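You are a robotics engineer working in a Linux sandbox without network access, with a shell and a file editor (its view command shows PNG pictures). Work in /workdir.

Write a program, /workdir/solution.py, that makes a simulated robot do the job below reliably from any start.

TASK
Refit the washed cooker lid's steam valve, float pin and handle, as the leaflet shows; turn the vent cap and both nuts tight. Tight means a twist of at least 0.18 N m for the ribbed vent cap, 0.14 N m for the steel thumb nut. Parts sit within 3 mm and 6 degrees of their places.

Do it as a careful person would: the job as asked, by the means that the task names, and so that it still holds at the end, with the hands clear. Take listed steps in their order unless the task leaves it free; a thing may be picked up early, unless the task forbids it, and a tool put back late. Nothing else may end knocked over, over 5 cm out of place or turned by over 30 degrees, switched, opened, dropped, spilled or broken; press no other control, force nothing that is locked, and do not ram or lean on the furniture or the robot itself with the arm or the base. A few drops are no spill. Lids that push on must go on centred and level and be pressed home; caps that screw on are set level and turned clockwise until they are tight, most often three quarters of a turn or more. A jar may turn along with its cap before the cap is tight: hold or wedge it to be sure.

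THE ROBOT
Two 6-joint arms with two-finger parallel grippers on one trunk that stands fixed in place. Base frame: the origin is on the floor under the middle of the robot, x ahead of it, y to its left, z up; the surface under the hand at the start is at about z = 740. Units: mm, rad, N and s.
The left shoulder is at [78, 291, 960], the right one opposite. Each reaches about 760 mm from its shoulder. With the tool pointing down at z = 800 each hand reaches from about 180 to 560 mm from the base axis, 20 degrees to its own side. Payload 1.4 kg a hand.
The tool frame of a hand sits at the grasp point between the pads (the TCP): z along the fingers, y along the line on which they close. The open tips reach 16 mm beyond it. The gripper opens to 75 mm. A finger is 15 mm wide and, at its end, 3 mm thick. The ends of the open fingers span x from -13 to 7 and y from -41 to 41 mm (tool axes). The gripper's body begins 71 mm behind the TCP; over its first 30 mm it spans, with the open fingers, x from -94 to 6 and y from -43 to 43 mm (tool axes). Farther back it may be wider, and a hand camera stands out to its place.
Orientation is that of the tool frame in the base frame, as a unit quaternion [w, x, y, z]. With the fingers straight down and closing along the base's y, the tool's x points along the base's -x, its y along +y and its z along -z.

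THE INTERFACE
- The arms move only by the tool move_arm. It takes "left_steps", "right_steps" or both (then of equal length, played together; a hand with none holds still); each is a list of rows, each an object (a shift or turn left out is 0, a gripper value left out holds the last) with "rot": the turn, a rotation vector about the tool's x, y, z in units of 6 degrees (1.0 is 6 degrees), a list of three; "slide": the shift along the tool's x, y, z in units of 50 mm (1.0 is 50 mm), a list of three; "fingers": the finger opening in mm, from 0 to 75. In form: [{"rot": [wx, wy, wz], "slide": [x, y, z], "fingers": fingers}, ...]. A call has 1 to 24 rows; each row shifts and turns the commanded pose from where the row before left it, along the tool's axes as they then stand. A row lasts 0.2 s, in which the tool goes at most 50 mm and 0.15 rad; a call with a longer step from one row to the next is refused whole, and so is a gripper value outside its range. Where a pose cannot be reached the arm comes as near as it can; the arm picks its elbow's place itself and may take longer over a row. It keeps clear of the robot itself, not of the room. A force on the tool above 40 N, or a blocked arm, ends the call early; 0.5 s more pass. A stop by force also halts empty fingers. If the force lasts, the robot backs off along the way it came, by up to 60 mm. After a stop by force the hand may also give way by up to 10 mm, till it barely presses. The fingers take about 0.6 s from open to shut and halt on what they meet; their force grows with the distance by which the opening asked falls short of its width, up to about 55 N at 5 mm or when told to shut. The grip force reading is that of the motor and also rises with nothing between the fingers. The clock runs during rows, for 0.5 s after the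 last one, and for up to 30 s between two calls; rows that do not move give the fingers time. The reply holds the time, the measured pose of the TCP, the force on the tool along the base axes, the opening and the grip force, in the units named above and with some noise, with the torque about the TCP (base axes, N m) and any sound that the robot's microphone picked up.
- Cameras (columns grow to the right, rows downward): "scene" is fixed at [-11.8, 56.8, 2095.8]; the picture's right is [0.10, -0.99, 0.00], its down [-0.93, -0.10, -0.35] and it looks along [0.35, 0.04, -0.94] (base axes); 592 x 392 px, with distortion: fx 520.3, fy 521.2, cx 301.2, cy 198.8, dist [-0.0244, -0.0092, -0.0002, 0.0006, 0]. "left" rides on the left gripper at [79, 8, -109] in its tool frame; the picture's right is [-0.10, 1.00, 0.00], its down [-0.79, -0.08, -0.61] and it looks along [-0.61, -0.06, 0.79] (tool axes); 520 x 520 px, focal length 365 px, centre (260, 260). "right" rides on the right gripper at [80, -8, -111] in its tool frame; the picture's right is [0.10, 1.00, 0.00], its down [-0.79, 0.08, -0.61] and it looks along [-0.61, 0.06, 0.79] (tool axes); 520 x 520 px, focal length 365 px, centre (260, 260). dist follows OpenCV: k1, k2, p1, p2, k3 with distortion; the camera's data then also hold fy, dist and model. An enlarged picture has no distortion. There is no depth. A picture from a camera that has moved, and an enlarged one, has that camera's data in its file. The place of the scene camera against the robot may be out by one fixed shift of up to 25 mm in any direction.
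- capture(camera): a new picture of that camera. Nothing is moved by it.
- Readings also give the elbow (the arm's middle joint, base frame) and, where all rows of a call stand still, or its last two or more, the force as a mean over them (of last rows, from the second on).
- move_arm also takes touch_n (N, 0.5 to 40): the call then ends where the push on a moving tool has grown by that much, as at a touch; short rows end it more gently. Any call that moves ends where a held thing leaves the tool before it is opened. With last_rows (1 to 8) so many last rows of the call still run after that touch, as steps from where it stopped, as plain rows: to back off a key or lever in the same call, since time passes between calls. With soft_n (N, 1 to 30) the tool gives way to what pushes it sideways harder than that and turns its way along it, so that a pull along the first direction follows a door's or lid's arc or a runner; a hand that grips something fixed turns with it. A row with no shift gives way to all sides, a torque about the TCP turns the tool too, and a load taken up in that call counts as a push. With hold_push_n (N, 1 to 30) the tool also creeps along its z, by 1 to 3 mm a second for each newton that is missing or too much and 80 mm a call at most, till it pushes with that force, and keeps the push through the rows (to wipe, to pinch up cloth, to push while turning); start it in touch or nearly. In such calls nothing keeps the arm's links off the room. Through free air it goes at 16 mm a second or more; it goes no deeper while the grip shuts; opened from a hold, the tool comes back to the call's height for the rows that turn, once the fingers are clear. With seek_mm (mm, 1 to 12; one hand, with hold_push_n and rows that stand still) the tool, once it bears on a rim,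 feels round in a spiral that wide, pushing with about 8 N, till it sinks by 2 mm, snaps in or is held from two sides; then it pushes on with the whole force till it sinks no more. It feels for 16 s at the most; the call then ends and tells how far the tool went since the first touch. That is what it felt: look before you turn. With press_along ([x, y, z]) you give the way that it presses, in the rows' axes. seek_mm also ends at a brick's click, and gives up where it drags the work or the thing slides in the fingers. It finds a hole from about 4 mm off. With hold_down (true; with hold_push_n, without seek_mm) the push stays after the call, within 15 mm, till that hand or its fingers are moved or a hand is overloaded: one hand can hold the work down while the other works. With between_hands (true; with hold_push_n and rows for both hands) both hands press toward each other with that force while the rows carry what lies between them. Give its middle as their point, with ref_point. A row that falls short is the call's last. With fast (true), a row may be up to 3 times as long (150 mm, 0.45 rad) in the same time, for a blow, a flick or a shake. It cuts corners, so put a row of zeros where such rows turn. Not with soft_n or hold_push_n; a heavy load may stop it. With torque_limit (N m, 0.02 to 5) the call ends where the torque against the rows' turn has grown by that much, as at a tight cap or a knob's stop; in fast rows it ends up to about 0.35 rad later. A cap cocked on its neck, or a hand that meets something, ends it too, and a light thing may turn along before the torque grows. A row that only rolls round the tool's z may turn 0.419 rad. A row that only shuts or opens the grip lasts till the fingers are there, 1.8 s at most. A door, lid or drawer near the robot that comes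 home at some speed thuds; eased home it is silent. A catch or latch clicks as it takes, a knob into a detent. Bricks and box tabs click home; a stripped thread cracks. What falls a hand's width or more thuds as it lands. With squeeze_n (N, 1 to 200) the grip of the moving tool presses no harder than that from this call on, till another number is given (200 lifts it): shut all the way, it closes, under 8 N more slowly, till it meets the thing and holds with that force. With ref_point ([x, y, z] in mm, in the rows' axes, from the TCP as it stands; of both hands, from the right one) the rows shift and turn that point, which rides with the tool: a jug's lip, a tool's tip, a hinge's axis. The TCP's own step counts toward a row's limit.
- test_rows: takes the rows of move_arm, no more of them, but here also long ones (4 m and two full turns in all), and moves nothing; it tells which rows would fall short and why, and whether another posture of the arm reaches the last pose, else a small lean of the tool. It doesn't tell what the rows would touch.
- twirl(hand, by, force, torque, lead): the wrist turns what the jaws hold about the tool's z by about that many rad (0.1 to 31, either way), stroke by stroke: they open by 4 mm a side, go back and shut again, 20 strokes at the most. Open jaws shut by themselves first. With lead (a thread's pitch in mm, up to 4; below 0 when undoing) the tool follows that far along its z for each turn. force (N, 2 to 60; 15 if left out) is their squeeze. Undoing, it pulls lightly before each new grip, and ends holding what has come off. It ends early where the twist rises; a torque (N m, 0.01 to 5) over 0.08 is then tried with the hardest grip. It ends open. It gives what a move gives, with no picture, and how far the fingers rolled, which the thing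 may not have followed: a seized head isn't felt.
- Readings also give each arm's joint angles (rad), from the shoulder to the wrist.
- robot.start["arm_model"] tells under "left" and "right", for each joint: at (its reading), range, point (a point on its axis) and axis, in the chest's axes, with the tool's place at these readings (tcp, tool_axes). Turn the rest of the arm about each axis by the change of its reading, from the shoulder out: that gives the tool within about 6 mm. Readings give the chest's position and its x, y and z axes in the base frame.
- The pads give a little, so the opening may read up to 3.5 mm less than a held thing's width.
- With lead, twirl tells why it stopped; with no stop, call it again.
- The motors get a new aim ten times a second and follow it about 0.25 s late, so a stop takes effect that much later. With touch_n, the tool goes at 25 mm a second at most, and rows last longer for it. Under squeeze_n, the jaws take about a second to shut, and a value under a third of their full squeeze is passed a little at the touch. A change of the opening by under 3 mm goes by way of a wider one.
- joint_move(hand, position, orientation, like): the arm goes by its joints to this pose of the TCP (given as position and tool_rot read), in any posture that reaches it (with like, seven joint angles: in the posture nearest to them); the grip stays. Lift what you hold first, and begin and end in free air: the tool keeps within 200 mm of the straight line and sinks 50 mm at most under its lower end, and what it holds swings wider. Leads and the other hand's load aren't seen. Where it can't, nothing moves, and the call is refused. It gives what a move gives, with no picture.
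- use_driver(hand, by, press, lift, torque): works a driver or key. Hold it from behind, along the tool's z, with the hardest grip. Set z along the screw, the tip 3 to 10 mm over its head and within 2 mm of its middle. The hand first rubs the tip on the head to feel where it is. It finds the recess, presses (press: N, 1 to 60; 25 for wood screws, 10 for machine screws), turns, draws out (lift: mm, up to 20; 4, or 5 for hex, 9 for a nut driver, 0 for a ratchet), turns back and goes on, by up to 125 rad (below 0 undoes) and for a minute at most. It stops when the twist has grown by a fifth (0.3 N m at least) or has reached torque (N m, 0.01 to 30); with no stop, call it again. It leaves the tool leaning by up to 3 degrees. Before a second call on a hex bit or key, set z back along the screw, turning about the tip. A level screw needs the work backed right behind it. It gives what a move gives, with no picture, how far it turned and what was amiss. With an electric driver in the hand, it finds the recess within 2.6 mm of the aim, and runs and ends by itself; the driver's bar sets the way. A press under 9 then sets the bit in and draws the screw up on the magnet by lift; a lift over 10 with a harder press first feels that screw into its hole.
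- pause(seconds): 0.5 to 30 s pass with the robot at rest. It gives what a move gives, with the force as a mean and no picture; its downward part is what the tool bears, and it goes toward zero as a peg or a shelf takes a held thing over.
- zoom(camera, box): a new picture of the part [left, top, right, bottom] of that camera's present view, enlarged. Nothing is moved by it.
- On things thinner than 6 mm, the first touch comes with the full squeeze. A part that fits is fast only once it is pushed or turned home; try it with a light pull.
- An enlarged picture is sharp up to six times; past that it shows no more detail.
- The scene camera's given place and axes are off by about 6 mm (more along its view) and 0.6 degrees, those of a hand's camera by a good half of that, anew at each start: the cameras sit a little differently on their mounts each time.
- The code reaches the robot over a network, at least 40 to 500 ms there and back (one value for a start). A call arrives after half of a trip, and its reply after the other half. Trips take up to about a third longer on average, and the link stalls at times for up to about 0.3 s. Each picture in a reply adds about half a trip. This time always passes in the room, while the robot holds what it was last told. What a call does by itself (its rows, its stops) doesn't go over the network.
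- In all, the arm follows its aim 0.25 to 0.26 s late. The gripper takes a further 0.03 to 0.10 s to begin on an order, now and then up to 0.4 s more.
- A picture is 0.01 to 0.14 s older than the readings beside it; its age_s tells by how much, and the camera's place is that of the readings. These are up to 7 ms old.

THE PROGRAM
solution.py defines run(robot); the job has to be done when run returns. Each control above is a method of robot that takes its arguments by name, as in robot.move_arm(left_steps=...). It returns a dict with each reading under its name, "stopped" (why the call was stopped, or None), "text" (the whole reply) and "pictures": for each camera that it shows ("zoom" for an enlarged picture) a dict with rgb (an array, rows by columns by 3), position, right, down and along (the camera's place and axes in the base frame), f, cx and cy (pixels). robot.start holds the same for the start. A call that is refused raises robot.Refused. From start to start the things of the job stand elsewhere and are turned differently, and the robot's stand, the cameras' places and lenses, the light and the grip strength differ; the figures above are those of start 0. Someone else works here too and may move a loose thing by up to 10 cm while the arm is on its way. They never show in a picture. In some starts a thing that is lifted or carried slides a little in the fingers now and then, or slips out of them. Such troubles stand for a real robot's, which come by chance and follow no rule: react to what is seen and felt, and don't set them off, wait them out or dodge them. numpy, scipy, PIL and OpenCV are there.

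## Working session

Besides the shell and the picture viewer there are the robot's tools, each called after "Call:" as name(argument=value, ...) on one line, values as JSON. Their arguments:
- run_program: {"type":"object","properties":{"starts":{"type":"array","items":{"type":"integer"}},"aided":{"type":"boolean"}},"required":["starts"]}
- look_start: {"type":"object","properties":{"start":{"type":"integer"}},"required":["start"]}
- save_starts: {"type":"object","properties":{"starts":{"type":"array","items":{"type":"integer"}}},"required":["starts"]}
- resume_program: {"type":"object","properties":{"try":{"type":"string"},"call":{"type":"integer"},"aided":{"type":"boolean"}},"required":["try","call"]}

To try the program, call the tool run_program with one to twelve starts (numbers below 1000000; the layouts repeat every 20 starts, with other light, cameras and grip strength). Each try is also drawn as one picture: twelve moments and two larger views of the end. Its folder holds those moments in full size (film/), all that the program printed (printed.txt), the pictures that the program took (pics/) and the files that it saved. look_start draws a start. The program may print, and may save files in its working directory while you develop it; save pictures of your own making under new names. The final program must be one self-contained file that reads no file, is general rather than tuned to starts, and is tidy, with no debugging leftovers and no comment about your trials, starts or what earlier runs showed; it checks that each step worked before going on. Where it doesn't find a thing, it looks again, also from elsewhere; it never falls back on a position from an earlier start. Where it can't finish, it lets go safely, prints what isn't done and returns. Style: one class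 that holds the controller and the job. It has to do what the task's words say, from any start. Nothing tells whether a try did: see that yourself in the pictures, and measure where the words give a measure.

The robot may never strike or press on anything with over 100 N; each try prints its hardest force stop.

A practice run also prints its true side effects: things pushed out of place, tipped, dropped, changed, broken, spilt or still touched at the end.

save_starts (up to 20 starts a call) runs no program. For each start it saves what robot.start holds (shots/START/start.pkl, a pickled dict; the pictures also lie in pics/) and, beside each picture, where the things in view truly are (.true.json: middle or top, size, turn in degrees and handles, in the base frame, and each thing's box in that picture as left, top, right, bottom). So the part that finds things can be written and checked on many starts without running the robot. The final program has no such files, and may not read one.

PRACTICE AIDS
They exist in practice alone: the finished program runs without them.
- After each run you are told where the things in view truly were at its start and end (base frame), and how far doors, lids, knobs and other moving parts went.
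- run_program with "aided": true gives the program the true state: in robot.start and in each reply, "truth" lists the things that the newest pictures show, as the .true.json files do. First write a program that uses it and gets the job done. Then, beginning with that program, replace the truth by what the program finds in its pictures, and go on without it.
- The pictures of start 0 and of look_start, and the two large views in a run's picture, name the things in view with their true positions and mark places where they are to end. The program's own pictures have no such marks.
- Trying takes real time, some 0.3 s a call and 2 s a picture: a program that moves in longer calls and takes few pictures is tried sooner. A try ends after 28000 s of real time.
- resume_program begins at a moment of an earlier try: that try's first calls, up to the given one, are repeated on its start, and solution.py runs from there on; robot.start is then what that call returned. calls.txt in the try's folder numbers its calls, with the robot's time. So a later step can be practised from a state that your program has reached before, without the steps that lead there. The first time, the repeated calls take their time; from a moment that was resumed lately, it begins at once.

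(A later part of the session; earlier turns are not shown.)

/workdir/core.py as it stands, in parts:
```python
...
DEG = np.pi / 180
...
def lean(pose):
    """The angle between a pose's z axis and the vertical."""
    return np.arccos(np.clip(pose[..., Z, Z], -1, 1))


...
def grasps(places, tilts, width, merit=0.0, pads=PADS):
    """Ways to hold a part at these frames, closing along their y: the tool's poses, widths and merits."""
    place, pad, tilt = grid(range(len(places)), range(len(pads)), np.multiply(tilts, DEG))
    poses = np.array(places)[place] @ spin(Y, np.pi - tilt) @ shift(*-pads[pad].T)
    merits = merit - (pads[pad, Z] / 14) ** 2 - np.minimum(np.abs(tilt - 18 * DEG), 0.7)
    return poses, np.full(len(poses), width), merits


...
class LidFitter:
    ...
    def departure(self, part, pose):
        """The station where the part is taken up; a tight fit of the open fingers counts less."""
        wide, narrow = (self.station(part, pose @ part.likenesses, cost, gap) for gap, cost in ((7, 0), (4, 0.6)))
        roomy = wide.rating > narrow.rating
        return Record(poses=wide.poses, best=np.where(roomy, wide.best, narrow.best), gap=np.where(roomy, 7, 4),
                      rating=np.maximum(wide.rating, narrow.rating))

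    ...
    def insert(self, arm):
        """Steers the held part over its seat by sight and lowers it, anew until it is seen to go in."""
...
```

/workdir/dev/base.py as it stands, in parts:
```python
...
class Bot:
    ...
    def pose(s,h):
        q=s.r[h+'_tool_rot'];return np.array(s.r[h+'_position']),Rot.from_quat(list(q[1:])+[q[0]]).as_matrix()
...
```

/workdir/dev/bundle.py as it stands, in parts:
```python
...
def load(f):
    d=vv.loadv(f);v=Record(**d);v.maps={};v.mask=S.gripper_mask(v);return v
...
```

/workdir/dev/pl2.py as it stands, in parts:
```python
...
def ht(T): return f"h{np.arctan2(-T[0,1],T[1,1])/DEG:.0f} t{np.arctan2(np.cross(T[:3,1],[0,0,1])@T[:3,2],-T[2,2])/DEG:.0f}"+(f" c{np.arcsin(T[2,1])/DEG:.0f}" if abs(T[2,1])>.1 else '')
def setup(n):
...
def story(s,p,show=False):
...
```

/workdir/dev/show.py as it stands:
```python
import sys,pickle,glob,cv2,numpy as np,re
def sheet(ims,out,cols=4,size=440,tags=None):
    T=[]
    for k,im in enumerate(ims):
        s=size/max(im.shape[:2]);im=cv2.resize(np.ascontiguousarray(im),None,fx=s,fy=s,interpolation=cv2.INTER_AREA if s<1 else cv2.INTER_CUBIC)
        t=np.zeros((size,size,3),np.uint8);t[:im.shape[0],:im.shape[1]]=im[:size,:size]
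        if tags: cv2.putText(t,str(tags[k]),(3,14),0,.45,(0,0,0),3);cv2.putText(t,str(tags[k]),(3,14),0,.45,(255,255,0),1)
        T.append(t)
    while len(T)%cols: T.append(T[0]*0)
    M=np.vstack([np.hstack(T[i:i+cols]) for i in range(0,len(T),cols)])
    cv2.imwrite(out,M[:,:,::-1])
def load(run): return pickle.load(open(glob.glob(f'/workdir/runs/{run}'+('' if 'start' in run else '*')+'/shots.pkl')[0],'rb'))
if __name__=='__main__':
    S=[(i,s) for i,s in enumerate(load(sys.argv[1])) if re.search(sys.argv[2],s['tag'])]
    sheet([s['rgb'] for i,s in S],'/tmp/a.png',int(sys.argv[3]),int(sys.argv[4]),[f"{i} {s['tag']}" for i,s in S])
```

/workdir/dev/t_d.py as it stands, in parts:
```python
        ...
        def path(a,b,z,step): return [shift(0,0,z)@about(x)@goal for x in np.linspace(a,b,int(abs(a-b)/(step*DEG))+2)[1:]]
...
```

Call:
run_program(starts=[206,209,212,213,214,215,216,217,218,219,231,228])

```text
start 206: the program ran to its end; ended at 1761 s after 910 calls; force stops 0; side effects: none; picture: runs/041_start206/film.png
truly, at the start (base frame, mm): orange sealing ring middle [261.0, 394.0, 744.0], turned 170.0 degrees; steam valve body middle [501.0, 509.0, 766.0], turned 122.0 degrees; steel valve ball middle [488.0, 324.0, 760.0], turned 18.0 degrees; red float pin middle [574.0, 523.0, 763.0], turned -179.0 degrees; bow handle middle [609.0, -137.0, 772.0], turned -119.0 degrees; ribbed vent cap middle [364.0, 347.0, 759.0], turned 45.0 degrees; steel thumb nut middle [418.0, -108.0, 759.0], turned 175.0 degrees; steel thumb nut middle [380.0, -38.0, 747.0], turned -17.0 degrees; grey work board middle [560.0, 197.0, 755.0], turned -90.0 degrees; spare cooker lid middle [515.0, 67.0, 776.0], turned -90.0 degrees
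truly, at the end (base frame, mm): orange sealing ring middle [556.0, 101.0, 782.0], turned -162.0 degrees; red float pin middle [554.0, 11.0, 790.0], turned 137.0 degrees; bow handle middle [475.0, 68.0, 798.0], turned -91.0 degrees; ribbed vent cap middle [556.0, 101.0, 805.0], turned 0.0 degrees; steel thumb nut middle [474.0, -4.0, 792.0], turned 142.0 degrees; steel thumb nut middle [476.0, 140.0, 792.0], turned -24.0 degrees; power strip switch middle [395.0, -698.0, 781.0], turned to 12.0 degrees (shut -12.0, open 12.0); grey work board middle [560.0, 197.0, 755.0], turned -90.0 degrees
truly, parts that move: power strip switch turns from -12 (shut) to 12 (open) degrees: 12 at the start, 12 to 12 on the way, 12 at the end
The vent cap stands firm against 0.84 N m
The left nut stands firm against 0.46 N m
The right nut stands firm against 0.37 N m
Done: the sealing ring, 0.6 mm and 0.3 degrees off
Done: the valve body, 0.8 mm and 0.3 degrees off
Done: the valve ball, 1.3 mm and 0.0 degrees off
Done: the vent cap, 0.4 mm and 0.4 degrees off
Done: the float pin, 0.5 mm and 0.4 degrees off
Done: the handle, 0.8 mm and 0.7 degrees off
Done: the left nut, 0.1 mm and 0.9 degrees off
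Done: the right nut, 0.4 mm and 0.7 degrees off

start 209: the program ran to its end; ended at 1632 s after 911 calls; force stops 0; side effects: none; picture: runs/041_start209/film.png
truly, at the start (base frame, mm): orange sealing ring middle [429.0, 581.0, 753.0], turned -32.0 degrees; steam valve body middle [547.0, 226.0, 766.0], turned 11.0 degrees; red float pin middle [393.0, 414.0, 751.0], turned 57.0 degrees; bow handle middle [578.0, -149.0, 772.0], turned -77.0 degrees; ribbed vent cap middle [391.0, 227.0, 766.0], turned -37.0 degrees; steel thumb nut middle [386.0, -209.0, 747.0], turned -50.0 degrees; steel thumb nut middle [516.0, -196.0, 747.0], turned -26.0 degrees; spare cooker lid middle [515.0, 67.0, 776.0], turned -90.0 degrees; grey work board middle [560.0, 197.0, 755.0], turned -90.0 degrees
truly, at the end (base frame, mm): orange sealing ring middle [555.0, 101.0, 782.0], turned -126.0 degrees; red float pin middle [554.0, 11.0, 790.0], turned 11.0 degrees; bow handle middle [474.0, 68.0, 798.0], turned -91.0 degrees; ribbed vent cap middle [556.0, 101.0, 805.0], turned -110.0 degrees; steel thumb nut middle [476.0, 140.0, 792.0], turned -34.0 degrees; steel thumb nut middle [474.0, -4.0, 792.0], turned -36.0 degrees; grey work board middle [560.0, 197.0, 755.0], turned -90.0 degrees
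truly, parts that move: power strip switch turns from -12 (shut) to 12 (open) degrees: 12 at the start, 12 to 12 on the way, 12 at the end
The vent cap stands firm against 0.82 N m
Setback: the left nut is not where it was
The left nut stands firm against 0.37 N m
The right nut stands firm against 0.52 N m
Done: the sealing ring, 1.0 mm and 0.2 degrees off
Done: the valve body, 0.7 mm and 0.2 degrees off
Done: the valve ball, 1.6 mm and 0.0 degrees off
Done: the vent cap, 0.4 mm and 0.4 degrees off
Done: the float pin, 0.8 mm and 0.4 degrees off
Done: the handle, 0.7 mm and 0.2 degrees off
Done: the left nut, 0.3 mm and 0.9 degrees off
Done: the right nut, 0.8 mm and 0.3 degrees off

start 212: the program ran to its end; ended at 1346 s after 830 calls; force stops 0; side effects: none; picture: runs/041_start212/film.png
truly, at the start (base frame, mm): orange sealing ring middle [427.0, 528.0, 753.0], turned 128.0 degrees; steam valve body middle [357.0, 196.0, 754.0], turned -40.0 degrees; steel valve ball middle [501.0, 291.0, 760.0], turned -8.0 degrees; red float pin middle [596.0, 239.0, 763.0], turned -140.0 degrees; bow handle middle [555.0, -213.0, 769.0], turned -74.0 degrees; ribbed vent cap middle [602.0, 325.0, 771.0], turned 119.0 degrees; steel thumb nut middle [365.0, 91.0, 747.0], turned 55.0 degrees; steel thumb nut middle [348.0, -11.0, 747.0], turned -108.0 degrees; spare cooker lid middle [515.0, 17.0, 776.0], turned -90.0 degrees; grey work board middle [560.0, 147.0, 755.0], turned -90.0 degrees
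truly, at the end (base frame, mm): orange sealing ring middle [557.0, 51.0, 782.0], turned 56.0 degrees; red float pin middle [554.0, -39.0, 790.0], turned -170.0 degrees; bow handle middle [475.0, 18.0, 798.0], turned 89.0 degrees; ribbed vent cap middle [556.0, 51.0, 805.0], turned 74.0 degrees; steel thumb nut middle [476.0, 90.0, 792.0], turned 38.0 degrees; steel thumb nut middle [474.0, -54.0, 792.0], turned -152.0 degrees; power strip switch middle [395.0, -748.0, 781.0], turned to 12.0 degrees (shut -12.0, open 12.0)
truly, parts that move: power strip switch turns from -12 (shut) to 12 (open) degrees: 12 at the start, 12 to 12 on the way, 12 at the end
Setback: the sealing ring is not where it was
The vent cap stands firm against 0.83 N m
The left nut stands firm against 0.35 N m
The right nut stands firm against 0.38 N m
Done: the sealing ring, 1.4 mm and 0.3 degrees off
Done: the valve body, 0.8 mm and 0.1 degrees off
Done: the valve ball, 1.0 mm and 0.0 degrees off
Done: the vent cap, 0.3 mm and 0.2 degrees off
Done: the float pin, 0.7 mm and 0.7 degrees off
Done: the handle, 1.0 mm and 0.3 degrees off
Done: the left nut, 0.3 mm and 0.7 degrees off
Done: the right nut, 0.6 mm and 0.1 degrees off

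start 213: the program ran to its end; ended at 1426 s after 910 calls; force stops 0; side effects: none; picture: runs/041_start213/film.png
truly, at the start (base frame, mm): orange sealing ring middle [498.0, 405.0, 756.0], turned 35.0 degrees; steam valve body middle [393.0, 402.0, 759.0], turned -75.0 degrees; steel valve ball middle [550.0, 168.0, 760.0], turned -87.0 degrees; bow handle middle [461.0, -189.0, 772.0], turned -166.0 degrees; ribbed vent cap middle [364.0, 223.0, 759.0], turned -110.0 degrees; steel thumb nut middle [511.0, -347.0, 747.0], turned 104.0 degrees; steel thumb nut middle [508.0, -301.0, 747.0], turned -131.0 degrees; spare cooker lid middle [515.0, -33.0, 776.0], turned -90.0 degrees; grey work board middle [560.0, 97.0, 755.0], turned -90.0 degrees
truly, at the end (base frame, mm): orange sealing ring middle [555.0, 1.0, 782.0], turned -12.0 degrees; red float pin middle [554.0, -89.0, 790.0], turned -111.0 degrees; bow handle middle [475.0, -32.0, 798.0], turned -91.0 degrees; ribbed vent cap middle [556.0, 1.0, 805.0], turned -172.0 degrees; steel thumb nut middle [474.0, -104.0, 792.0], turned 105.0 degrees; steel thumb nut middle [476.0, 40.0, 792.0], turned 170.0 degrees
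Setback: the valve body is not where it was
The vent cap stands firm against 0.88 N m
The left nut stands firm against 0.30 N m
The right nut stands firm against 0.35 N m
Done: the sealing ring, 0.8 mm and 0.1 degrees off
Done: the valve body, 0.5 mm and 0.2 degrees off
Done: the valve ball, 1.6 mm and 0.0 degrees off
Done: the vent cap, 0.4 mm and 0.4 degrees off
Done: the float pin, 0.8 mm and 0.6 degrees off
Done: the handle, 0.6 mm and 0.3 degrees off
Done: the left nut, 0.5 mm and 0.2 degrees off
Done: the right nut, 0.4 mm and 1.1 degrees off

start 214: the program ran to its end; ended at 1583 s after 911 calls; force stops 0; side effects: none; picture: runs/041_start214/film.png
truly, at the start (base frame, mm): orange sealing ring middle [306.0, -130.0, 744.0], turned 20.0 degrees; steam valve body middle [578.0, 197.0, 766.0], turned 39.0 degrees; steel valve ball middle [374.0, 359.0, 748.0], turned 66.0 degrees; red float pin middle [475.0, 100.0, 763.0], turned -24.0 degrees; bow handle middle [510.0, -248.0, 772.0], turned 0.0 degrees; ribbed vent cap middle [602.0, 117.0, 771.0], turned 107.0 degrees; steel thumb nut middle [568.0, -291.0, 759.0], turned 54.0 degrees; steel thumb nut middle [567.0, -343.0, 750.0], turned 26.0 degrees; spare cooker lid middle [515.0, -83.0, 776.0], turned -90.0 degrees; grey work board middle [560.0, 47.0, 755.0], turned -90.0 degrees
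truly, at the end (base frame, mm): orange sealing ring middle [556.0, -48.0, 782.0], turned -26.0 degrees; red float pin middle [554.0, -138.0, 790.0], turned -54.0 degrees; bow handle middle [475.0, -82.0, 798.0], turned 89.0 degrees; ribbed vent cap middle [556.0, -49.0, 805.0], turned 74.0 degrees; steel thumb nut middle [476.0, -10.0, 792.0], turned 69.0 degrees; steel thumb nut middle [474.0, -154.0, 792.0], turned -29.0 degrees
The vent cap stands firm against 0.93 N m
The left nut stands firm against 0.34 N m
The right nut stands firm against 0.31 N m
Done: the sealing ring, 0.9 mm and 0.1 degrees off
Done: the valve body, 0.7 mm and 0.1 degrees off
Done: the valve ball, 0.5 mm and 0.0 degrees off
Done: the vent cap, 0.1 mm and 0.5 degrees off
Done: the float pin, 0.4 mm and 1.7 degrees off
Done: the handle, 0.4 mm and 0.4 degrees off
Done: the left nut, 0.6 mm and 0.4 degrees off
Done: the right nut, 0.2 mm and 1.1 degrees off

start 215: the program ran to its end; ended at 1878 s after 996 calls; force stops 0; side effects: none; picture: runs/041_start215/film.png
truly, at the start (base frame, mm): orange sealing ring middle [506.0, 143.0, 756.0], turned -81.0 degrees; steam valve body middle [583.0, 279.0, 766.0], turned -25.0 degrees; steel valve ball middle [388.0, 223.0, 748.0], turned 32.0 degrees; red float pin middle [396.0, 356.0, 748.0], turned 86.0 degrees; bow handle middle [373.0, -136.0, 760.0], turned -105.0 degrees; ribbed vent cap middle [502.0, 474.0, 771.0], turned -95.0 degrees; steel thumb nut middle [373.0, 19.0, 747.0], turned -1.0 degrees; steel thumb nut middle [555.0, -263.0, 759.0], turned 82.0 degrees; spare cooker lid middle [515.0, -33.0, 776.0], turned -90.0 degrees; grey work board middle [560.0, 97.0, 755.0], turned -90.0 degrees
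truly, at the end (base frame, mm): orange sealing ring middle [555.0, 2.0, 782.0], turned -98.0 degrees; red float pin middle [554.0, -89.0, 790.0], turned 1.0 degrees; bow handle middle [476.0, -32.0, 798.0], turned -91.0 degrees; ribbed vent cap middle [556.0, 1.0, 805.0], turned -156.0 degrees; steel thumb nut middle [476.0, 40.0, 792.0], turned -24.0 degrees; steel thumb nut middle [474.0, -104.0, 792.0], turned 74.0 degrees
The vent cap stands firm against 0.77 N m
The left nut stands firm against 0.32 N m
The right nut stands firm against 0.27 N m
Done: the sealing ring, 0.8 mm and 0.2 degrees off
Done: the valve body, 0.4 mm and 0.1 degrees off
Done: the valve ball, 1.9 mm and 0.0 degrees off
Done: the vent cap, 0.4 mm and 0.2 degrees off
Done: the float pin, 0.6 mm and 1.2 degrees off
Done: the handle, 0.3 mm and 0.4 degrees off
Done: the left nut, 0.5 mm and 1.2 degrees off
Done: the right nut, 0.6 mm and 1.4 degrees off

start 216: the program ran to its end; ended at 2400 s after 1167 calls; force stops 0; side effects: none; picture: runs/041_start216/film.png
truly, at the start (base frame, mm): orange sealing ring middle [463.0, 114.0, 756.0], turned -115.0 degrees; steam valve body middle [397.0, 326.0, 754.0], turned 173.0 degrees; steel valve ball middle [527.0, 238.0, 760.0], turned 74.0 degrees; red float pin middle [549.0, 299.0, 763.0], turned -169.0 degrees; bow handle middle [432.0, -155.0, 760.0], turned -84.0 degrees; ribbed vent cap middle [405.0, 232.0, 759.0], turned 105.0 degrees; steel thumb nut middle [676.0, -148.0, 759.0], turned -164.0 degrees; steel thumb nut middle [438.0, -4.0, 750.0], turned -84.0 degrees; spare cooker lid middle [565.0, -83.0, 776.0], turned -90.0 degrees; grey work board middle [610.0, 47.0, 755.0], turned -90.0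 degrees
truly, at the end (base frame, mm): orange sealing ring middle [606.0, -49.0, 782.0], turned -132.0 degrees; red float pin middle [604.0, -139.0, 790.0], turned 162.0 degrees; bow handle middle [525.0, -82.0, 798.0], turned -91.0 degrees; ribbed vent cap middle [606.0, -49.0, 805.0], turned 121.0 degrees; steel thumb nut middle [524.0, -154.0, 792.0], turned 158.0 degrees; steel thumb nut middle [527.0, -10.0, 792.0], turned 97.0 degrees
The vent cap stands firm against 0.72 N m
Setback: the handle is not where it was
The left nut stands firm against 0.32 N m
The right nut stands firm against 0.46 N m
Done: the sealing ring, 0.2 mm and 0.1 degrees off
Done: the valve body, 0.2 mm and 0.0 degrees off
Done: the valve ball, 0.9 mm and 0.0 degrees off
Done: the vent cap, 0.3 mm and 0.6 degrees off
Done: the float pin, 0.2 mm and 1.0 degrees off
Done: the handle, 0.9 mm and 0.4 degrees off
Done: the left nut, 0.4 mm and 0.5 degrees off
Done: the right nut, 0.7 mm and 0.5 degrees off

start 217: the program ran to its end; ended at 1357 s after 857 calls; force stops 0; side effects: none; picture: runs/041_start217/film.png
truly, at the start (base frame, mm): orange sealing ring middle [422.0, 150.0, 756.0], turned -104.0 degrees; steam valve body middle [495.0, 146.0, 766.0], turned 106.0 degrees; steel valve ball middle [433.0, 329.0, 760.0], turned -34.0 degrees; red float pin middle [379.0, 278.0, 751.0], turned 155.0 degrees; bow handle middle [348.0, -267.0, 760.0], turned -97.0 degrees; ribbed vent cap middle [597.0, 232.0, 771.0], turned -13.0 degrees; steel thumb nut middle [577.0, -331.0, 759.0], turned 4.0 degrees; steel thumb nut middle [557.0, -248.0, 759.0], turned 112.0 degrees; grey work board middle [560.0, 47.0, 755.0], turned -90.0 degrees; spare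 cooker lid middle [515.0, -83.0, 776.0], turned -90.0 degrees
truly, at the end (base frame, mm): orange sealing ring middle [556.0, -48.0, 782.0], turned -135.0 degrees; red float pin middle [554.0, -139.0, 790.0], turned 168.0 degrees; bow handle middle [475.0, -83.0, 798.0], turned -91.0 degrees; ribbed vent cap middle [556.0, -49.0, 805.0], turned -47.0 degrees; steel thumb nut middle [474.0, -154.0, 792.0], turned -3.0 degrees; steel thumb nut middle [476.0, -10.0, 792.0], turned 109.0 degrees
Setback: the vent cap is not where it was
The vent cap stands firm against 0.91 N m
The left nut stands firm against 0.39 N m
The right nut stands firm against 0.48 N m
Done: the sealing ring, 0.8 mm and 0.1 degrees off
Done: the valve body, 0.5 mm and 0.2 degrees off
Done: the valve ball, 1.3 mm and 0.0 degrees off
Done: the vent cap, 0.3 mm and 0.2 degrees off
Done: the float pin, 0.3 mm and 1.0 degrees off
Done: the handle, 1.0 mm and 0.6 degrees off
Done: the left nut, 0.5 mm and 0.4 degrees off
Done: the right nut, 0.2 mm and 0.7 degrees off

start 218: the program ran to its end; ended at 1616 s after 944 calls; force stops 0; side effects: none; picture: runs/041_start218/film.png
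truly, at the start (base frame, mm): orange sealing ring middle [284.0, 160.0, 744.0], turned 176.0 degrees; steam valve body middle [537.0, 256.0, 766.0], turned -46.0 degrees; steel valve ball middle [395.0, 520.0, 748.0], turned -27.0 degrees; red float pin middle [611.0, 302.0, 763.0], turned 37.0 degrees; bow handle middle [372.0, -213.0, 767.0], turned -119.0 degrees; ribbed vent cap middle [484.0, 556.0, 771.0], turned 119.0 degrees; steel thumb nut middle [345.0, -33.0, 747.0], turned -51.0 degrees; steel thumb nut middle [547.0, -174.0, 759.0], turned -80.0 degrees; spare cooker lid middle [515.0, 67.0, 776.0], turned -90.0 degrees
truly, at the end (base frame, mm): orange sealing ring middle [557.0, 102.0, 782.0], turned -128.0 degrees; red float pin middle [554.0, 11.0, 790.0], turned 5.0 degrees; bow handle middle [475.0, 68.0, 798.0], turned -91.0 degrees; ribbed vent cap middle [556.0, 101.0, 805.0], turned 46.0 degrees; steel thumb nut middle [476.0, 140.0, 792.0], turned -54.0 degrees; steel thumb nut middle [474.0, -4.0, 792.0], turned -95.0 degrees; power strip switch middle [395.0, -698.0, 781.0], turned to 12.0 degrees (shut -12.0, open 12.0); grey work board middle [560.0, 197.0, 755.0], turned -90.0 degrees
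truly, parts that move: power strip switch turns from -12 (shut) to 12 (open) degrees: 12 at the start, 12 to 12 on the way, 12 at the end
The vent cap stands firm against 0.63 N m
The left nut stands firm against 0.36 N m
The right nut stands firm against 0.55 N m
Done: the sealing ring, 1.0 mm and 0.1 degrees off
Done: the valve body, 0.3 mm and 0.2 degrees off
Done: the valve ball, 1.6 mm and 0.0 degrees off
Done: the vent cap, 0.5 mm and 0.5 degrees off
Done: the float pin, 0.6 mm and 0.3 degrees off
Done: the handle, 0.5 mm and 0.6 degrees off
Done: the left nut, 0.2 mm and 1.2 degrees off
Done: the right nut, 0.2 mm and 0.6 degrees off

start 219: the program ran to its end; ended at 1808 s after 1126 calls; force stops 0; side effects: none; picture: runs/041_start219/film.png
truly, at the start (base frame, mm): orange sealing ring middle [348.0, 38.0, 744.0], turned 104.0 degrees; steam valve body middle [468.0, 412.0, 766.0], turned -174.0 degrees; steel valve ball middle [550.0, 392.0, 760.0], turned -25.0 degrees; red float pin middle [571.0, 182.0, 763.0], turned -71.0 degrees; bow handle middle [487.0, 77.0, 772.0], turned -162.0 degrees; ribbed vent cap middle [597.0, 282.0, 771.0], turned 169.0 degrees; steel thumb nut middle [355.0, -227.0, 747.0], turned 82.0 degrees; steel thumb nut middle [499.0, -367.0, 747.0], turned -70.0 degrees; spare cooker lid middle [515.0, -83.0, 776.0], turned -90.0 degrees; grey work board middle [560.0, 47.0, 755.0], turned -90.0 degrees
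truly, at the end (base frame, mm): orange sealing ring middle [556.0, -49.0, 782.0], turned 74.0 degrees; red float pin middle [553.0, -138.0, 790.0], turned -103.0 degrees; bow handle middle [474.0, -83.0, 798.0], turned -91.0 degrees; ribbed vent cap middle [556.0, -49.0, 805.0], turned 125.0 degrees; steel thumb nut middle [476.0, -10.0, 792.0], turned 75.0 degrees; steel thumb nut middle [474.0, -154.0, 792.0], turned 162.0 degrees
Setback: the valve body is not where it was
Setback: the valve body will not go in
The vent cap stands firm against 0.89 N m
The left nut stands firm against 0.25 N m
The right nut stands firm against 0.37 N m
Done: the sealing ring, 0.7 mm and 0.2 degrees off
Done: the valve body, 0.6 mm and 0.3 degrees off
Done: the valve ball, 1.3 mm and 0.0 degrees off
Done: the vent cap, 0.3 mm and 0.3 degrees off
Done: the float pin, 0.2 mm and 0.9 degrees off
Done: the handle, 0.3 mm and 0.3 degrees off
Done: the left nut, 0.4 mm and 0.5 degrees off
Done: the right nut, 0.1 mm and 0.1 degrees off

start 231: the program ran to its end; ended at 1033 s after 495 calls; force stops 0; side effects: none; picture: runs/041_start231/film.png
truly, at the start (base frame, mm): orange sealing ring middle [297.0, 216.0, 744.0], turned -27.0 degrees; steam valve body middle [522.0, 175.0, 766.0], turned 143.0 degrees; red float pin middle [361.0, 83.0, 751.0], turned -56.0 degrees; bow handle middle [356.0, -219.0, 750.0], turned -104.0 degrees; ribbed vent cap middle [468.0, 277.0, 771.0], turned -50.0 degrees; steel thumb nut middle [539.0, -329.0, 747.0], turned -150.0 degrees; steel thumb nut middle [350.0, -22.0, 747.0], turned 23.0 degrees; spare cooker lid middle [515.0, -33.0, 776.0], turned -90.0 degrees; grey work board middle [560.0, 97.0, 755.0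], turned -90.0 degrees
truly, at the end (base frame, mm): orange sealing ring middle [556.0, 0.0, 782.0], turned -118.0 degrees; red float pin middle [349.0, 177.0, 751.0], turned 68.0 degrees; bow handle middle [356.0, -219.0, 750.0], turned -104.0 degrees; ribbed vent cap middle [556.0, 1.0, 805.0], turned -95.0 degrees; steel thumb nut middle [539.0, -329.0, 747.0], turned -150.0 degrees; steel thumb nut middle [350.0, -22.0, 747.0], turned 23.0 degrees; spare cooker lid middle [515.0, -33.0, 776.0], turned -91.0 degrees; grey work board middle [560.0, 97.0, 755.0], turned -90.0 degrees
The vent cap stands firm against 0.90 N m
Setback: the float pin is not where it was
Setback: the float pin lies where no hand can take it
Setback: the float pin lies where no hand can take it
Setback: the float pin lies where no hand can take it
Setback: the float pin lies where no hand can take it
Setback: the float pin lies where no hand can take it
Setback: the float pin lies where no hand can take it
Setback: the float pin lies where no hand can take it
Setback: the float pin lies where no hand can take it
Setback: the float pin lies where no hand can take it
Setback: the float pin lies where no hand can take it

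start 228: the program ran to its end; ended at 2673 s after 1410 calls; force stops 0; side effects: none; picture: runs/041_start228/film.png
truly, at the start (base frame, mm): orange sealing ring middle [465.0, 284.0, 744.0], turned -73.0 degrees; steam valve body middle [501.0, 117.0, 754.0], turned 126.0 degrees; steel valve ball middle [496.0, 215.0, 748.0], turned 9.0 degrees; red float pin middle [755.0, 159.0, 763.0], turned 128.0 degrees; bow handle middle [519.0, -323.0, 760.0], turned 131.0 degrees; ribbed vent cap middle [576.0, 197.0, 771.0], turned -159.0 degrees; steel thumb nut middle [544.0, -200.0, 747.0], turned 134.0 degrees; steel thumb nut middle [712.0, -345.0, 747.0], turned 51.0 degrees
truly, at the end (base frame, mm): orange sealing ring middle [707.0, -49.0, 782.0], turned -150.0 degrees; red float pin middle [704.0, -139.0, 790.0], turned -100.0 degrees; bow handle middle [625.0, -82.0, 798.0], turned -92.0 degrees; ribbed vent cap middle [706.0, -49.0, 805.0], turned 155.0 degrees; steel thumb nut middle [627.0, -10.0, 792.0], turned 85.0 degrees; steel thumb nut middle [624.0, -154.0, 792.0], turned 12.0 degrees
The vent cap stands firm against 0.86 N m
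Setback: the float pin lies where no hand can take it
Setback: the float pin is not where it was
The left nut stands firm against 0.25 N m
Setback: the fingers missed the right nut
The right nut stands firm against 0.37 N m
Done: the sealing ring, 0.8 mm and 0.1 degrees off
Done: the valve body, 0.3 mm and 0.1 degrees off
Done: the valve ball, 1.4 mm and 0.0 degrees off
Done: the vent cap, 0.1 mm and 0.3 degrees off
Done: the float pin, 0.1 mm and 0.7 degrees off
Done: the handle, 0.5 mm and 0.4 degrees off
Done: the left nut, 0.3 mm and 0.8 degrees off
Done: the right nut, 0.3 mm and 0.4 degrees off
```

```bash
cd /workdir; grep -v steer runs/041_start231/log.txt | tail -62 | cut -c1-190; ls runs/041_start231 | head -30; ls runs/041_start231/v | tail -8
```

```text
[470 1436s] cpu 216
[470 1452s] SETBACK the float pin lies where no hand can take it
[475 1473s]   kind float pin 0.79 69 True [0.88 0.53 1.  ] 180.0 [350.76 178.76 750.57]
[475 1474s] FOUND float pin [349.92 178.49 751.56] 180.0
[475 1474s] searched
[476 1476s] STATE 476 float pin
[476 1476s] cpu 234
[476 1493s] SETBACK the float pin lies where no hand can take it
[481 1514s]   kind float pin 0.76 70 True [0.89 0.8  1.  ] 179.0 [348.78 180.   751.15]
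[481 1514s] FOUND float pin [348.83 179.56 751.64] 179.0
[481 1514s] searched
[482 1516s] STATE 482 float pin
[482 1516s] cpu 252
[482 1533s] SETBACK the float pin lies where no hand can take it
[487 1557s]   kind float pin 0.75 72 True [0.89 0.55 1.  ] 179.0 [349.57 180.   750.95]
[487 1558s] FOUND float pin [349.39 179.39 751.6 ] 179.0
[487 1558s] searched
[488 1560s] STATE 488 float pin
[488 1560s] cpu 271
[488 1580s] SETBACK the float pin lies where no hand can take it
[494 1605s]   kind float pin 0.73 70 True [0.89 0.72 1.  ] 179.0 [348.64 180.   750.96]
[494 1605s] FOUND float pin [348.55 179.43 751.62] 179.0
[494 1605s] searched
[495 1607s] STATE 495 float pin
[495 1607s] cpu 292
[495 1633s] SETBACK the float pin lies where no hand can take it
[495 1633s] Traceback (most recent call last):
  File "solution.py", line 1577, in run
    self.advance(self.unfinished()[0])
    ~~~~~~~~~~~~^^^^^^^^^^^^^^^^^^^^^^
  File "solution.py", line 1614, in advance
    s.step=part.name;s.save_state(part.name);s.log('cpu',round(time.process_time()));super().advance(part)
                                                                                     ~~~~~~~~~~~~~~~^^^^^^
  File "solution.py", line 1527, in advance
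    move = self.pick(part)
  File "solution.py", line 1625, in pick
    def pick(s,part): s.step=part.name+' pick';return super().pick(part)
                                                      ~~~~~~~~~~~~^^^^^^
  File "solution.py", line 1237, in pick
    move, planned = self.plan(part), part.pose
                    ~~~~~~~~~^^^^^^
  File "solution.py", line 1203, in plan
    self.lose(part, part.pose, 'lies where no hand can take it')
    ~~~~~~~~~^^^^^^^^^^^^^^^^^^^^^^^^^^^^^^^^^^^^^^^^^^^^^^^^^^^
  File "solution.py", line 1090, in lose
    raise Setback(f'the {part.name} {why}')
<run_path>.Setback: the float pin lies where no hand can take it

During handling of the above exception, another exception occurred:

Traceback (most recent call last):
  File "solution.py", line 1631, in run
    try: s.run();s.log('END',[p.name for p in s.unfinished()],'cpu',round(time.process_time()))
         ~~~~~^^
  File "solution.py", line 1580, in run
    self.log('SETBACK', trouble)
    ~~~~~~~~^^^^^^^^^^^^^^^^^^^^
  File "solution.py", line 1618, in log
    if not getattr(s,'over',0) and (a[0]=='SETBACK' and s.nset>MAXSET or time.time()-s.t0>MAXT): s.over=1;raise TimeoutError('dev limit')
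                                                                                                          ^^^^^^^^^^^^^^^^^^^^^^^^^^^^^^^
TimeoutError: dev limit

calls.txt
film
film.png
log.txt
pics
printed.txt
solution.py
state_142_310.1.pkl
state_195_387.9.pkl
state_235_442.5.pkl
state_277_503.9.pkl
state_322_566.7.pkl
state_420_752.2.pkl
state_439_788.1.pkl
state_445_817.1.pkl
state_451_844.7.pkl
state_457_871.2.pkl
state_464_899.1.pkl
state_470_926.0.pkl
state_476_950.7.pkl
state_482_978.0.pkl
state_488_1003.8.pkl
state_495_1032.8.pkl
v
0474.pkl
0475.pkl
0480.pkl
0481.pkl
0486.pkl
0487.pkl
0493.pkl
0494.pkl
```

```bash
cd /workdir; grep -v steer runs/041_start228/log.txt | grep -B6 -A14 'SETBACK' | cut -c1-170 | head -90; echo ------; grep -v steer runs/041_start219/log.txt | grep -B34 -A3 'will not go in' | cut -c1-170 | grep -v ' lid '
```

```text
[511 1427s]   lid 0.83 0.85 [ 0.2  -0.09 -0.5  -0.56  1.17  0.48]
[511 1427s] INSPECT vent cap 0.88 179 [-0.25  0.05 -0.    0.02 -0.11 -0.09] 0.5
[512 1429s] STATE 512 float pin
[512 1429s] cpu 128
[512 1432s] PLAN float pin left -2.27 relay 15.8 7
[519 1449s]   sight float pin 0.77 [ 0.47  0.72  0.    6.71 -2.1  -1.69]
[519 1452s] SETBACK the float pin lies where no hand can take it
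[527 1469s]   kind float pin 0.77 68 True [0.88 0.62 1.  ] 1.0 [757.56 157.74 760.42]
[527 1470s] FOUND float pin [753.45 159.06 763.5 ] 0.0
[527 1470s] searched
[528 1473s] STATE 528 float pin
[528 1473s] cpu 136
[528 1476s] PLAN float pin left -2.92 relay 15.8 7
[532 1484s]   sight float pin 0.78 [ 0.5   0.75 -0.    3.48 -0.21 -2.11]
[536 1490s]   sight float pin 0.76 [ 0.34  0.07 -0.   -0.95 -0.01  0.45]
[544 1502s]   clamp 14.5 53.9
[546 1508s]   hold float pin 0.66 [ 2.09  0.38 -2.96  1.18 -1.27  0.51] [18.43 -1.16 24.55]
[550 1526s]   hold float pin 0.71 [-0.12 -0.04  0.17 -0.03  0.08  0.04] [18.39 -1.08 24.58]
[561 1549s]   kind float pin 0.83 65 True [0.91 0.86 1.  ] 1.0 [365.86   0.52 747.28]
[561 1551s] FOUND float pin [362.58   0.6  751.5 ] 0.0
[561 1551s] searched
[562 1555s] STATE 562 float pin
[562 1555s] cpu 145
[562 1556s] PLAN float pin right -1.56 final 15.8 7
[569 1573s]   sight float pin 0.01 [ 0.39 -0.75 -0.   -2.82 -0.75 -4.26]
[569 1573s] SETBACK the float pin is not where it was
[577 1588s]   kind float pin 0.69 69 True [0.91 1.   1.  ] 90.0 [307.43 -21.79 746.01]
[577 1590s] FOUND float pin [306.09 -21.34 748.05] 90.0
[577 1590s] searched
[578 1593s] STATE 578 float pin
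[578 1593s] cpu 149
[578 1610s] PLAN float pin right -1.72 relay 23.2 7
[582 1627s]   sight float pin 0.7 [-0.84  2.21  0.33 -3.14 -0.99 -1.98]
[586 1633s]   sight float pin 0.69 [-0.38  0.99 -0.07 -0.2  -0.19  0.45]
[594 1645s]   clamp 22.1 53.7
[596 1650s]   hold float pin 0.73 [-1.06  0.    0.78  1.53  0.2  -2.68] [ -0.34 -11.36  11.46]
[600 1662s]   hold float pin 0.7 [-0.38 -0.01 -0.16  0.16 -0.03 -0.21] [ -0.18 -11.39  11.25]
[612 1686s]   kind float pin 0.74 68 True [0.9  0.81 1.  ] 88.0 [ 362.07 -141.61  744.89]
[612 1687s] FOUND float pin [ 359.85 -140.61  747.98] 88.0
[612 1687s] searched
--
[1085 2877s] STATE 1085 right nut
[1085 2877s] cpu 204
[1085 2880s] PLAN right nut right -3.59 final 21.72 7
[1092 2894s]   sight right nut 0.65 [-0.41 -0.41  0.    0.36  0.07  0.36]
[1096 2900s]   sight right nut 0.65 [-0.53 -0.25 -0.   -0.56  0.14 -0.03]
[1103 2909s]   clamp 0.1 41.6
[1103 2909s] SETBACK the fingers missed the right nut
[1107 2915s] STATE 1107 right nut
[1107 2915s] cpu 208
[1107 2919s] PLAN right nut right -3.48 final 21.72 7
[1111 2928s]   sight right nut 0.65 [-0.33 -0.39  0.    1.01 -1.89  0.46]
[1115 2935s]   sight right nut 0.65 [-0.49 -0.19 -0.   -0.44  0.48  0.16]
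[1122 2947s]   clamp 19.3 53.8
[1124 2953s]   hold right nut 0.77 [-2.43  3.64  2.44 -0.14  0.9   0.66] [15.21  0.85 26.36]
[1129 2967s]   hold right nut 0.8 [-0.13  0.15  0.13  0.26 -0.04 -0.44] [15.48  0.81 25.92]
[1129 2967s]   lid 0.75 0.85 [-0.08 -0.27 -1.07 -0.32 -0.7   0.73]
[1138 2987s]   hold right nut 0.83 [ 0.01  0.01 -0.01 -0.14  0.02  0.24] [15.34  0.83 26.16]
[1138 2987s]   lid 0.73 0.8 [-0.11 -0.21 -1.07 -0.58 -0.37  0.18]
[1138 2987s]   miss [ 0.15  0.21  0.17 -0.58  0.64 14.69]
[1141 2997s]   hold right nut 0.83 [ 0.01  0.05 -0.02  0.08  0.01 -0.11] [15.42  0.85 26.05]
[1141 2998s]   lid 0.71 0.7 [ 0.11 -0.31 -0.45 -0.88 -0.32 -0.3 ]
------
[230 746s] PECK valve body 2.0 -2.0 [-1.25 -1.25 -0.    3.74 -2.3  13.46] [-0.5, -0.2, 0.7]
[234 769s]   hold valve body 0.55 [-0.01 -0.13  0.   -0.31 -0.    0.41] [14.8  -0.51 33.96]
[234 770s] PECK valve body 3.2 -0.4 [-0.61 -0.96 -0.    0.8   0.4  15.23] [0.4, -1.5, 0.9]
[239 779s]   hold valve body 0.55 [-0.07  0.24  0.07 -0.07  0.04  0.25] [14.72 -0.47 34.2 ]
[239 780s]   miss [ 0.21 -0.14  0.14  0.89  1.53 23.04]
[243 788s]   hold valve body 0.56 [-0.03 -0.09  0.02 -0.16  0.07  0.26] [14.56 -0.41 34.46]
[243 789s]   miss [-0.16 -0.17  0.18  1.2   0.34 20.82]
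[250 799s]   hold valve body 0.56 [ 0.11 -0.07 -0.09  0.1  -0.11 -0.21] [14.66 -0.52 34.25]
[250 800s]   miss [-0.07  0.02 -0.   -0.27  0.05 21.57]
[253 807s]   hold valve body 0.55 [ 0.03 -0.04 -0.02  0.04  0.04 -0.09] [14.7  -0.48 34.16]
[253 807s] PECK valve body 0 -0.6 [-0.71 -0.81 -0.    2.37 -1.95 15.03] [0.7, -0.5, 1.6]
[257 830s]   hold valve body 0.53 [-0.02  0.05  0.02  0.    0.01  0.  ] [14.7  -0.46 34.16]
[257 831s] PECK valve body 2.0 -2.4 [-0.82 -1.32 -0.    4.58 -2.36 13.12] [1.5, 0.5, -0.8]
[261 854s]   hold valve body 0.54 [-0.03  0.03  0.02 -0.06  0.03  0.09] [14.64 -0.44 34.25]
[261 854s] PECK valve body 3.2 -0.5 [-0.69 -1.12 -0.    1.66 -0.52 15.09] [0.8, -0.5, 0.4]
[266 863s]   hold valve body 0.57 [-0.15  0.2   0.13  0.   -0.    0.09] [14.64 -0.44 34.35]
[266 863s]   miss [ 0.15  0.03  0.08 -0.25  0.44 21.42]
[269 870s]   hold valve body 0.54 [ 0.02 -0.04 -0.02  0.01  0.06 -0.03] [14.65 -0.38 34.31]
[269 870s] PECK valve body 0 -0.8 [-0.49 -0.86 -0.    2.67 -1.73 14.88] [0.2, 0.0, 1.1]
[273 892s]   hold valve body 0.54 [ 0.2  -0.14 -0.18  0.16 -0.15 -0.34] [14.81 -0.53 33.98]
[273 892s] PECK valve body 2.0 -1.8 [-1.07 -0.99 -0.    3.68 -2.14 13.8 ] [1.4, -1.5, 1.0]
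[277 915s]   hold valve body 0.55 [ 0.02 -0.07 -0.02 -0.16  0.    0.25] [14.65 -0.53 34.22]
[277 916s] PECK valve body 3.2 -0.5 [-0.4  -0.9  -0.    0.57  0.2  15.2 ] [6.1, -4.2, 0.9]
[278 920s] SETBACK the valve body will not go in
[284 934s]   hold valve body 0.51 [-0.68  0.47  0.59  0.49 -0.17 -0.96] [15.14 -0.7  33.26]
[296 955s]   kind valve body 0.86 248 True [0.   1.56 1.  ] 0.0 [338.19   3.61 749.47]
[296 955s]   kind valve ball 0.55 37 True [0.   1.48 1.  ] 0.0 [344.7   -0.92 744.19]
```

```bash
cd /workdir; python3 dev/vv.py '041_start231:474,475,493,494' 4 400; grep -v steer runs/041_start231/log.txt | grep -A12 'STATE 420' | cut -c1-170; cat > /tmp/p31.py <<'E'
import sys;sys.path.insert(0,'/workdir/dev')
from pl2 import *
st=pickle.load(open('/workdir/runs/041_start231/state_482_978.0.pkl','rb'))
s=setup(11);s.lid=st['lid']
for a,b in zip(s.arms,st['arms']): a.errors=b.errors
for p,q in zip(s.parts,st['parts']): p.pose=q['pose'];print(p.name,p.pose[:3,3].round(),round(lean(p.pose)/DEG))
p=s.parts[4];print(s.lid[:3,3])
d=s.departure(p,p.pose);print('departure',np.isfinite(d.rating).sum(axis=1),d.rating.max(axis=1))
for h in (0,1):
  for g in np.argsort(-d.rating[h]-p.merits)[:400:20]:
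    if np.isfinite(d.rating[h,g]): print(h,p.widths[g],round(d.rating[h,g],1),round(p.merits[g],1),ht(p.pose@p.likenesses[d.best[h,g]]@p.grasps[g]),round(lean(p.grasps[g])/DEG))
print(story(s,p,True))
E
OMP_NUM_THREADS=1 python3 /tmp/p31.py
```

```text
[420 1174s] STATE 420 float pin
[420 1174s] cpu 117
[420 1176s] PLAN float pin right -1.07 final 15.8 7
[427 1191s]   sight float pin 0.68 [-0.21  0.61  0.    1.92  0.26 -2.34]
[430 1197s]   sight float pin 0.01 [-0.05 -0.12  0.   -0.55  0.25 -0.15]
[430 1197s] SETBACK the float pin is not where it was
[438 1215s]   kind float pin 0.76 70 True [0.89 0.64 1.  ] 179.0 [348.41 180.79 750.32]
[438 1215s] FOUND float pin [348.91 179.16 751.67] 179.0
[438 1215s] searched
[439 1218s] STATE 439 float pin
[439 1218s] cpu 121
[439 1236s] SETBACK the float pin lies where no hand can take it
[444 1260s]   kind float pin 0.79 69 True [0.88 0.5  1.  ] 179.0 [351.96 178.27 750.62]
sealing ring [556.   3. 778.] 0
valve body [556.   2. 778.] 0
valve ball [556.   2. 809.] 0
vent cap [556.   3. 785.] 1
float pin [349. 179. 763.] 179
handle [ 375. -226.  753.] 94
left nut [348. -19. 740.] 0
right nut [ 540. -331.  740.] 0
[515.97 -32.5  777.5 ]
departure [12  6] [-0.13 -0.53]
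0 15.8 -0.1 -1.7 h-30 t-1 0
1 15.8 -0.5 -1.7 h60 t31 30Traceback (most recent call last):
  File "/workdir/dev/pl2.py", line 33, in story
    try: m=s.plan(p)
           ~~~~~~^^^
  File "/workdir/core.py", line 1203, in plan
    self.lose(part, part.pose, 'lies where no hand can take it')
    ~~~~~~~~~^^^^^^^^^^^^^^^^^^^^^^^^^^^^^^^^^^^^^^^^^^^^^^^^^^^
  File "/workdir/core.py", line 1090, in lose
    raise Setback(f'the {part.name} {why}')
core.Setback: the float pin lies where no hand can take it

During handling of the above exception, another exception occurred:

Traceback (most recent call last):
  File "/tmp/p31.py", line 12, in <module>
    print(story(s,p,True))
          ~~~~~^^^^^^^^^^
  File "/workdir/dev/pl2.py", line 34, in story
    except Setback as e: o.append(f'FAIL@{p.pose[:3,3].round()} l{lean(p.pose)/DEG:.0f} ax{p.pose[:3,2].round(1)}');break
                                          ~~~~~~^^^^^^
TypeError: 'NoneType' object is not subscriptable
```

View /tmp/a.png

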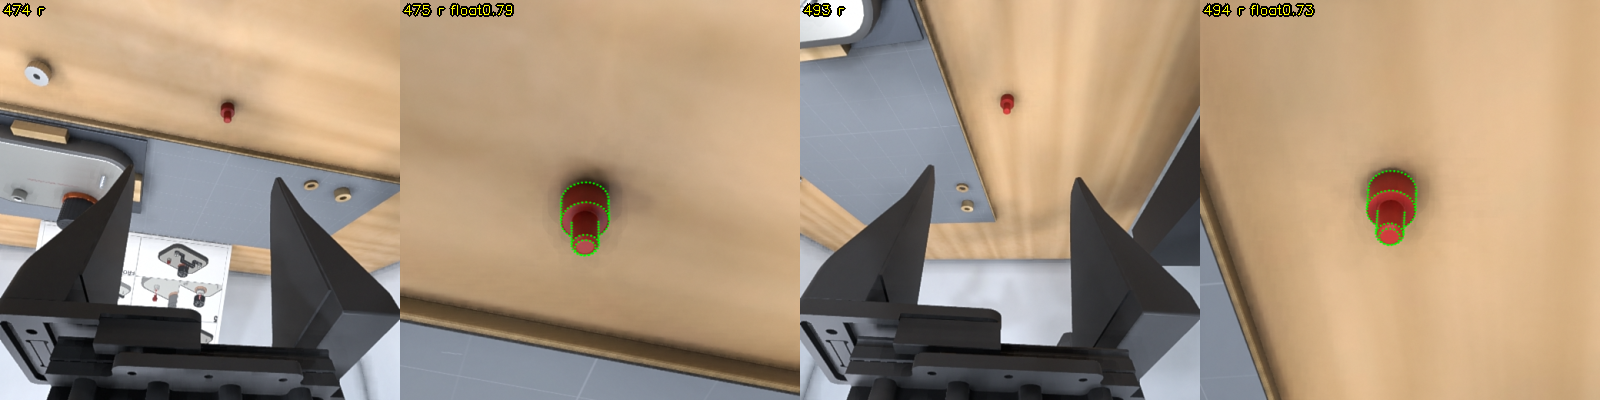

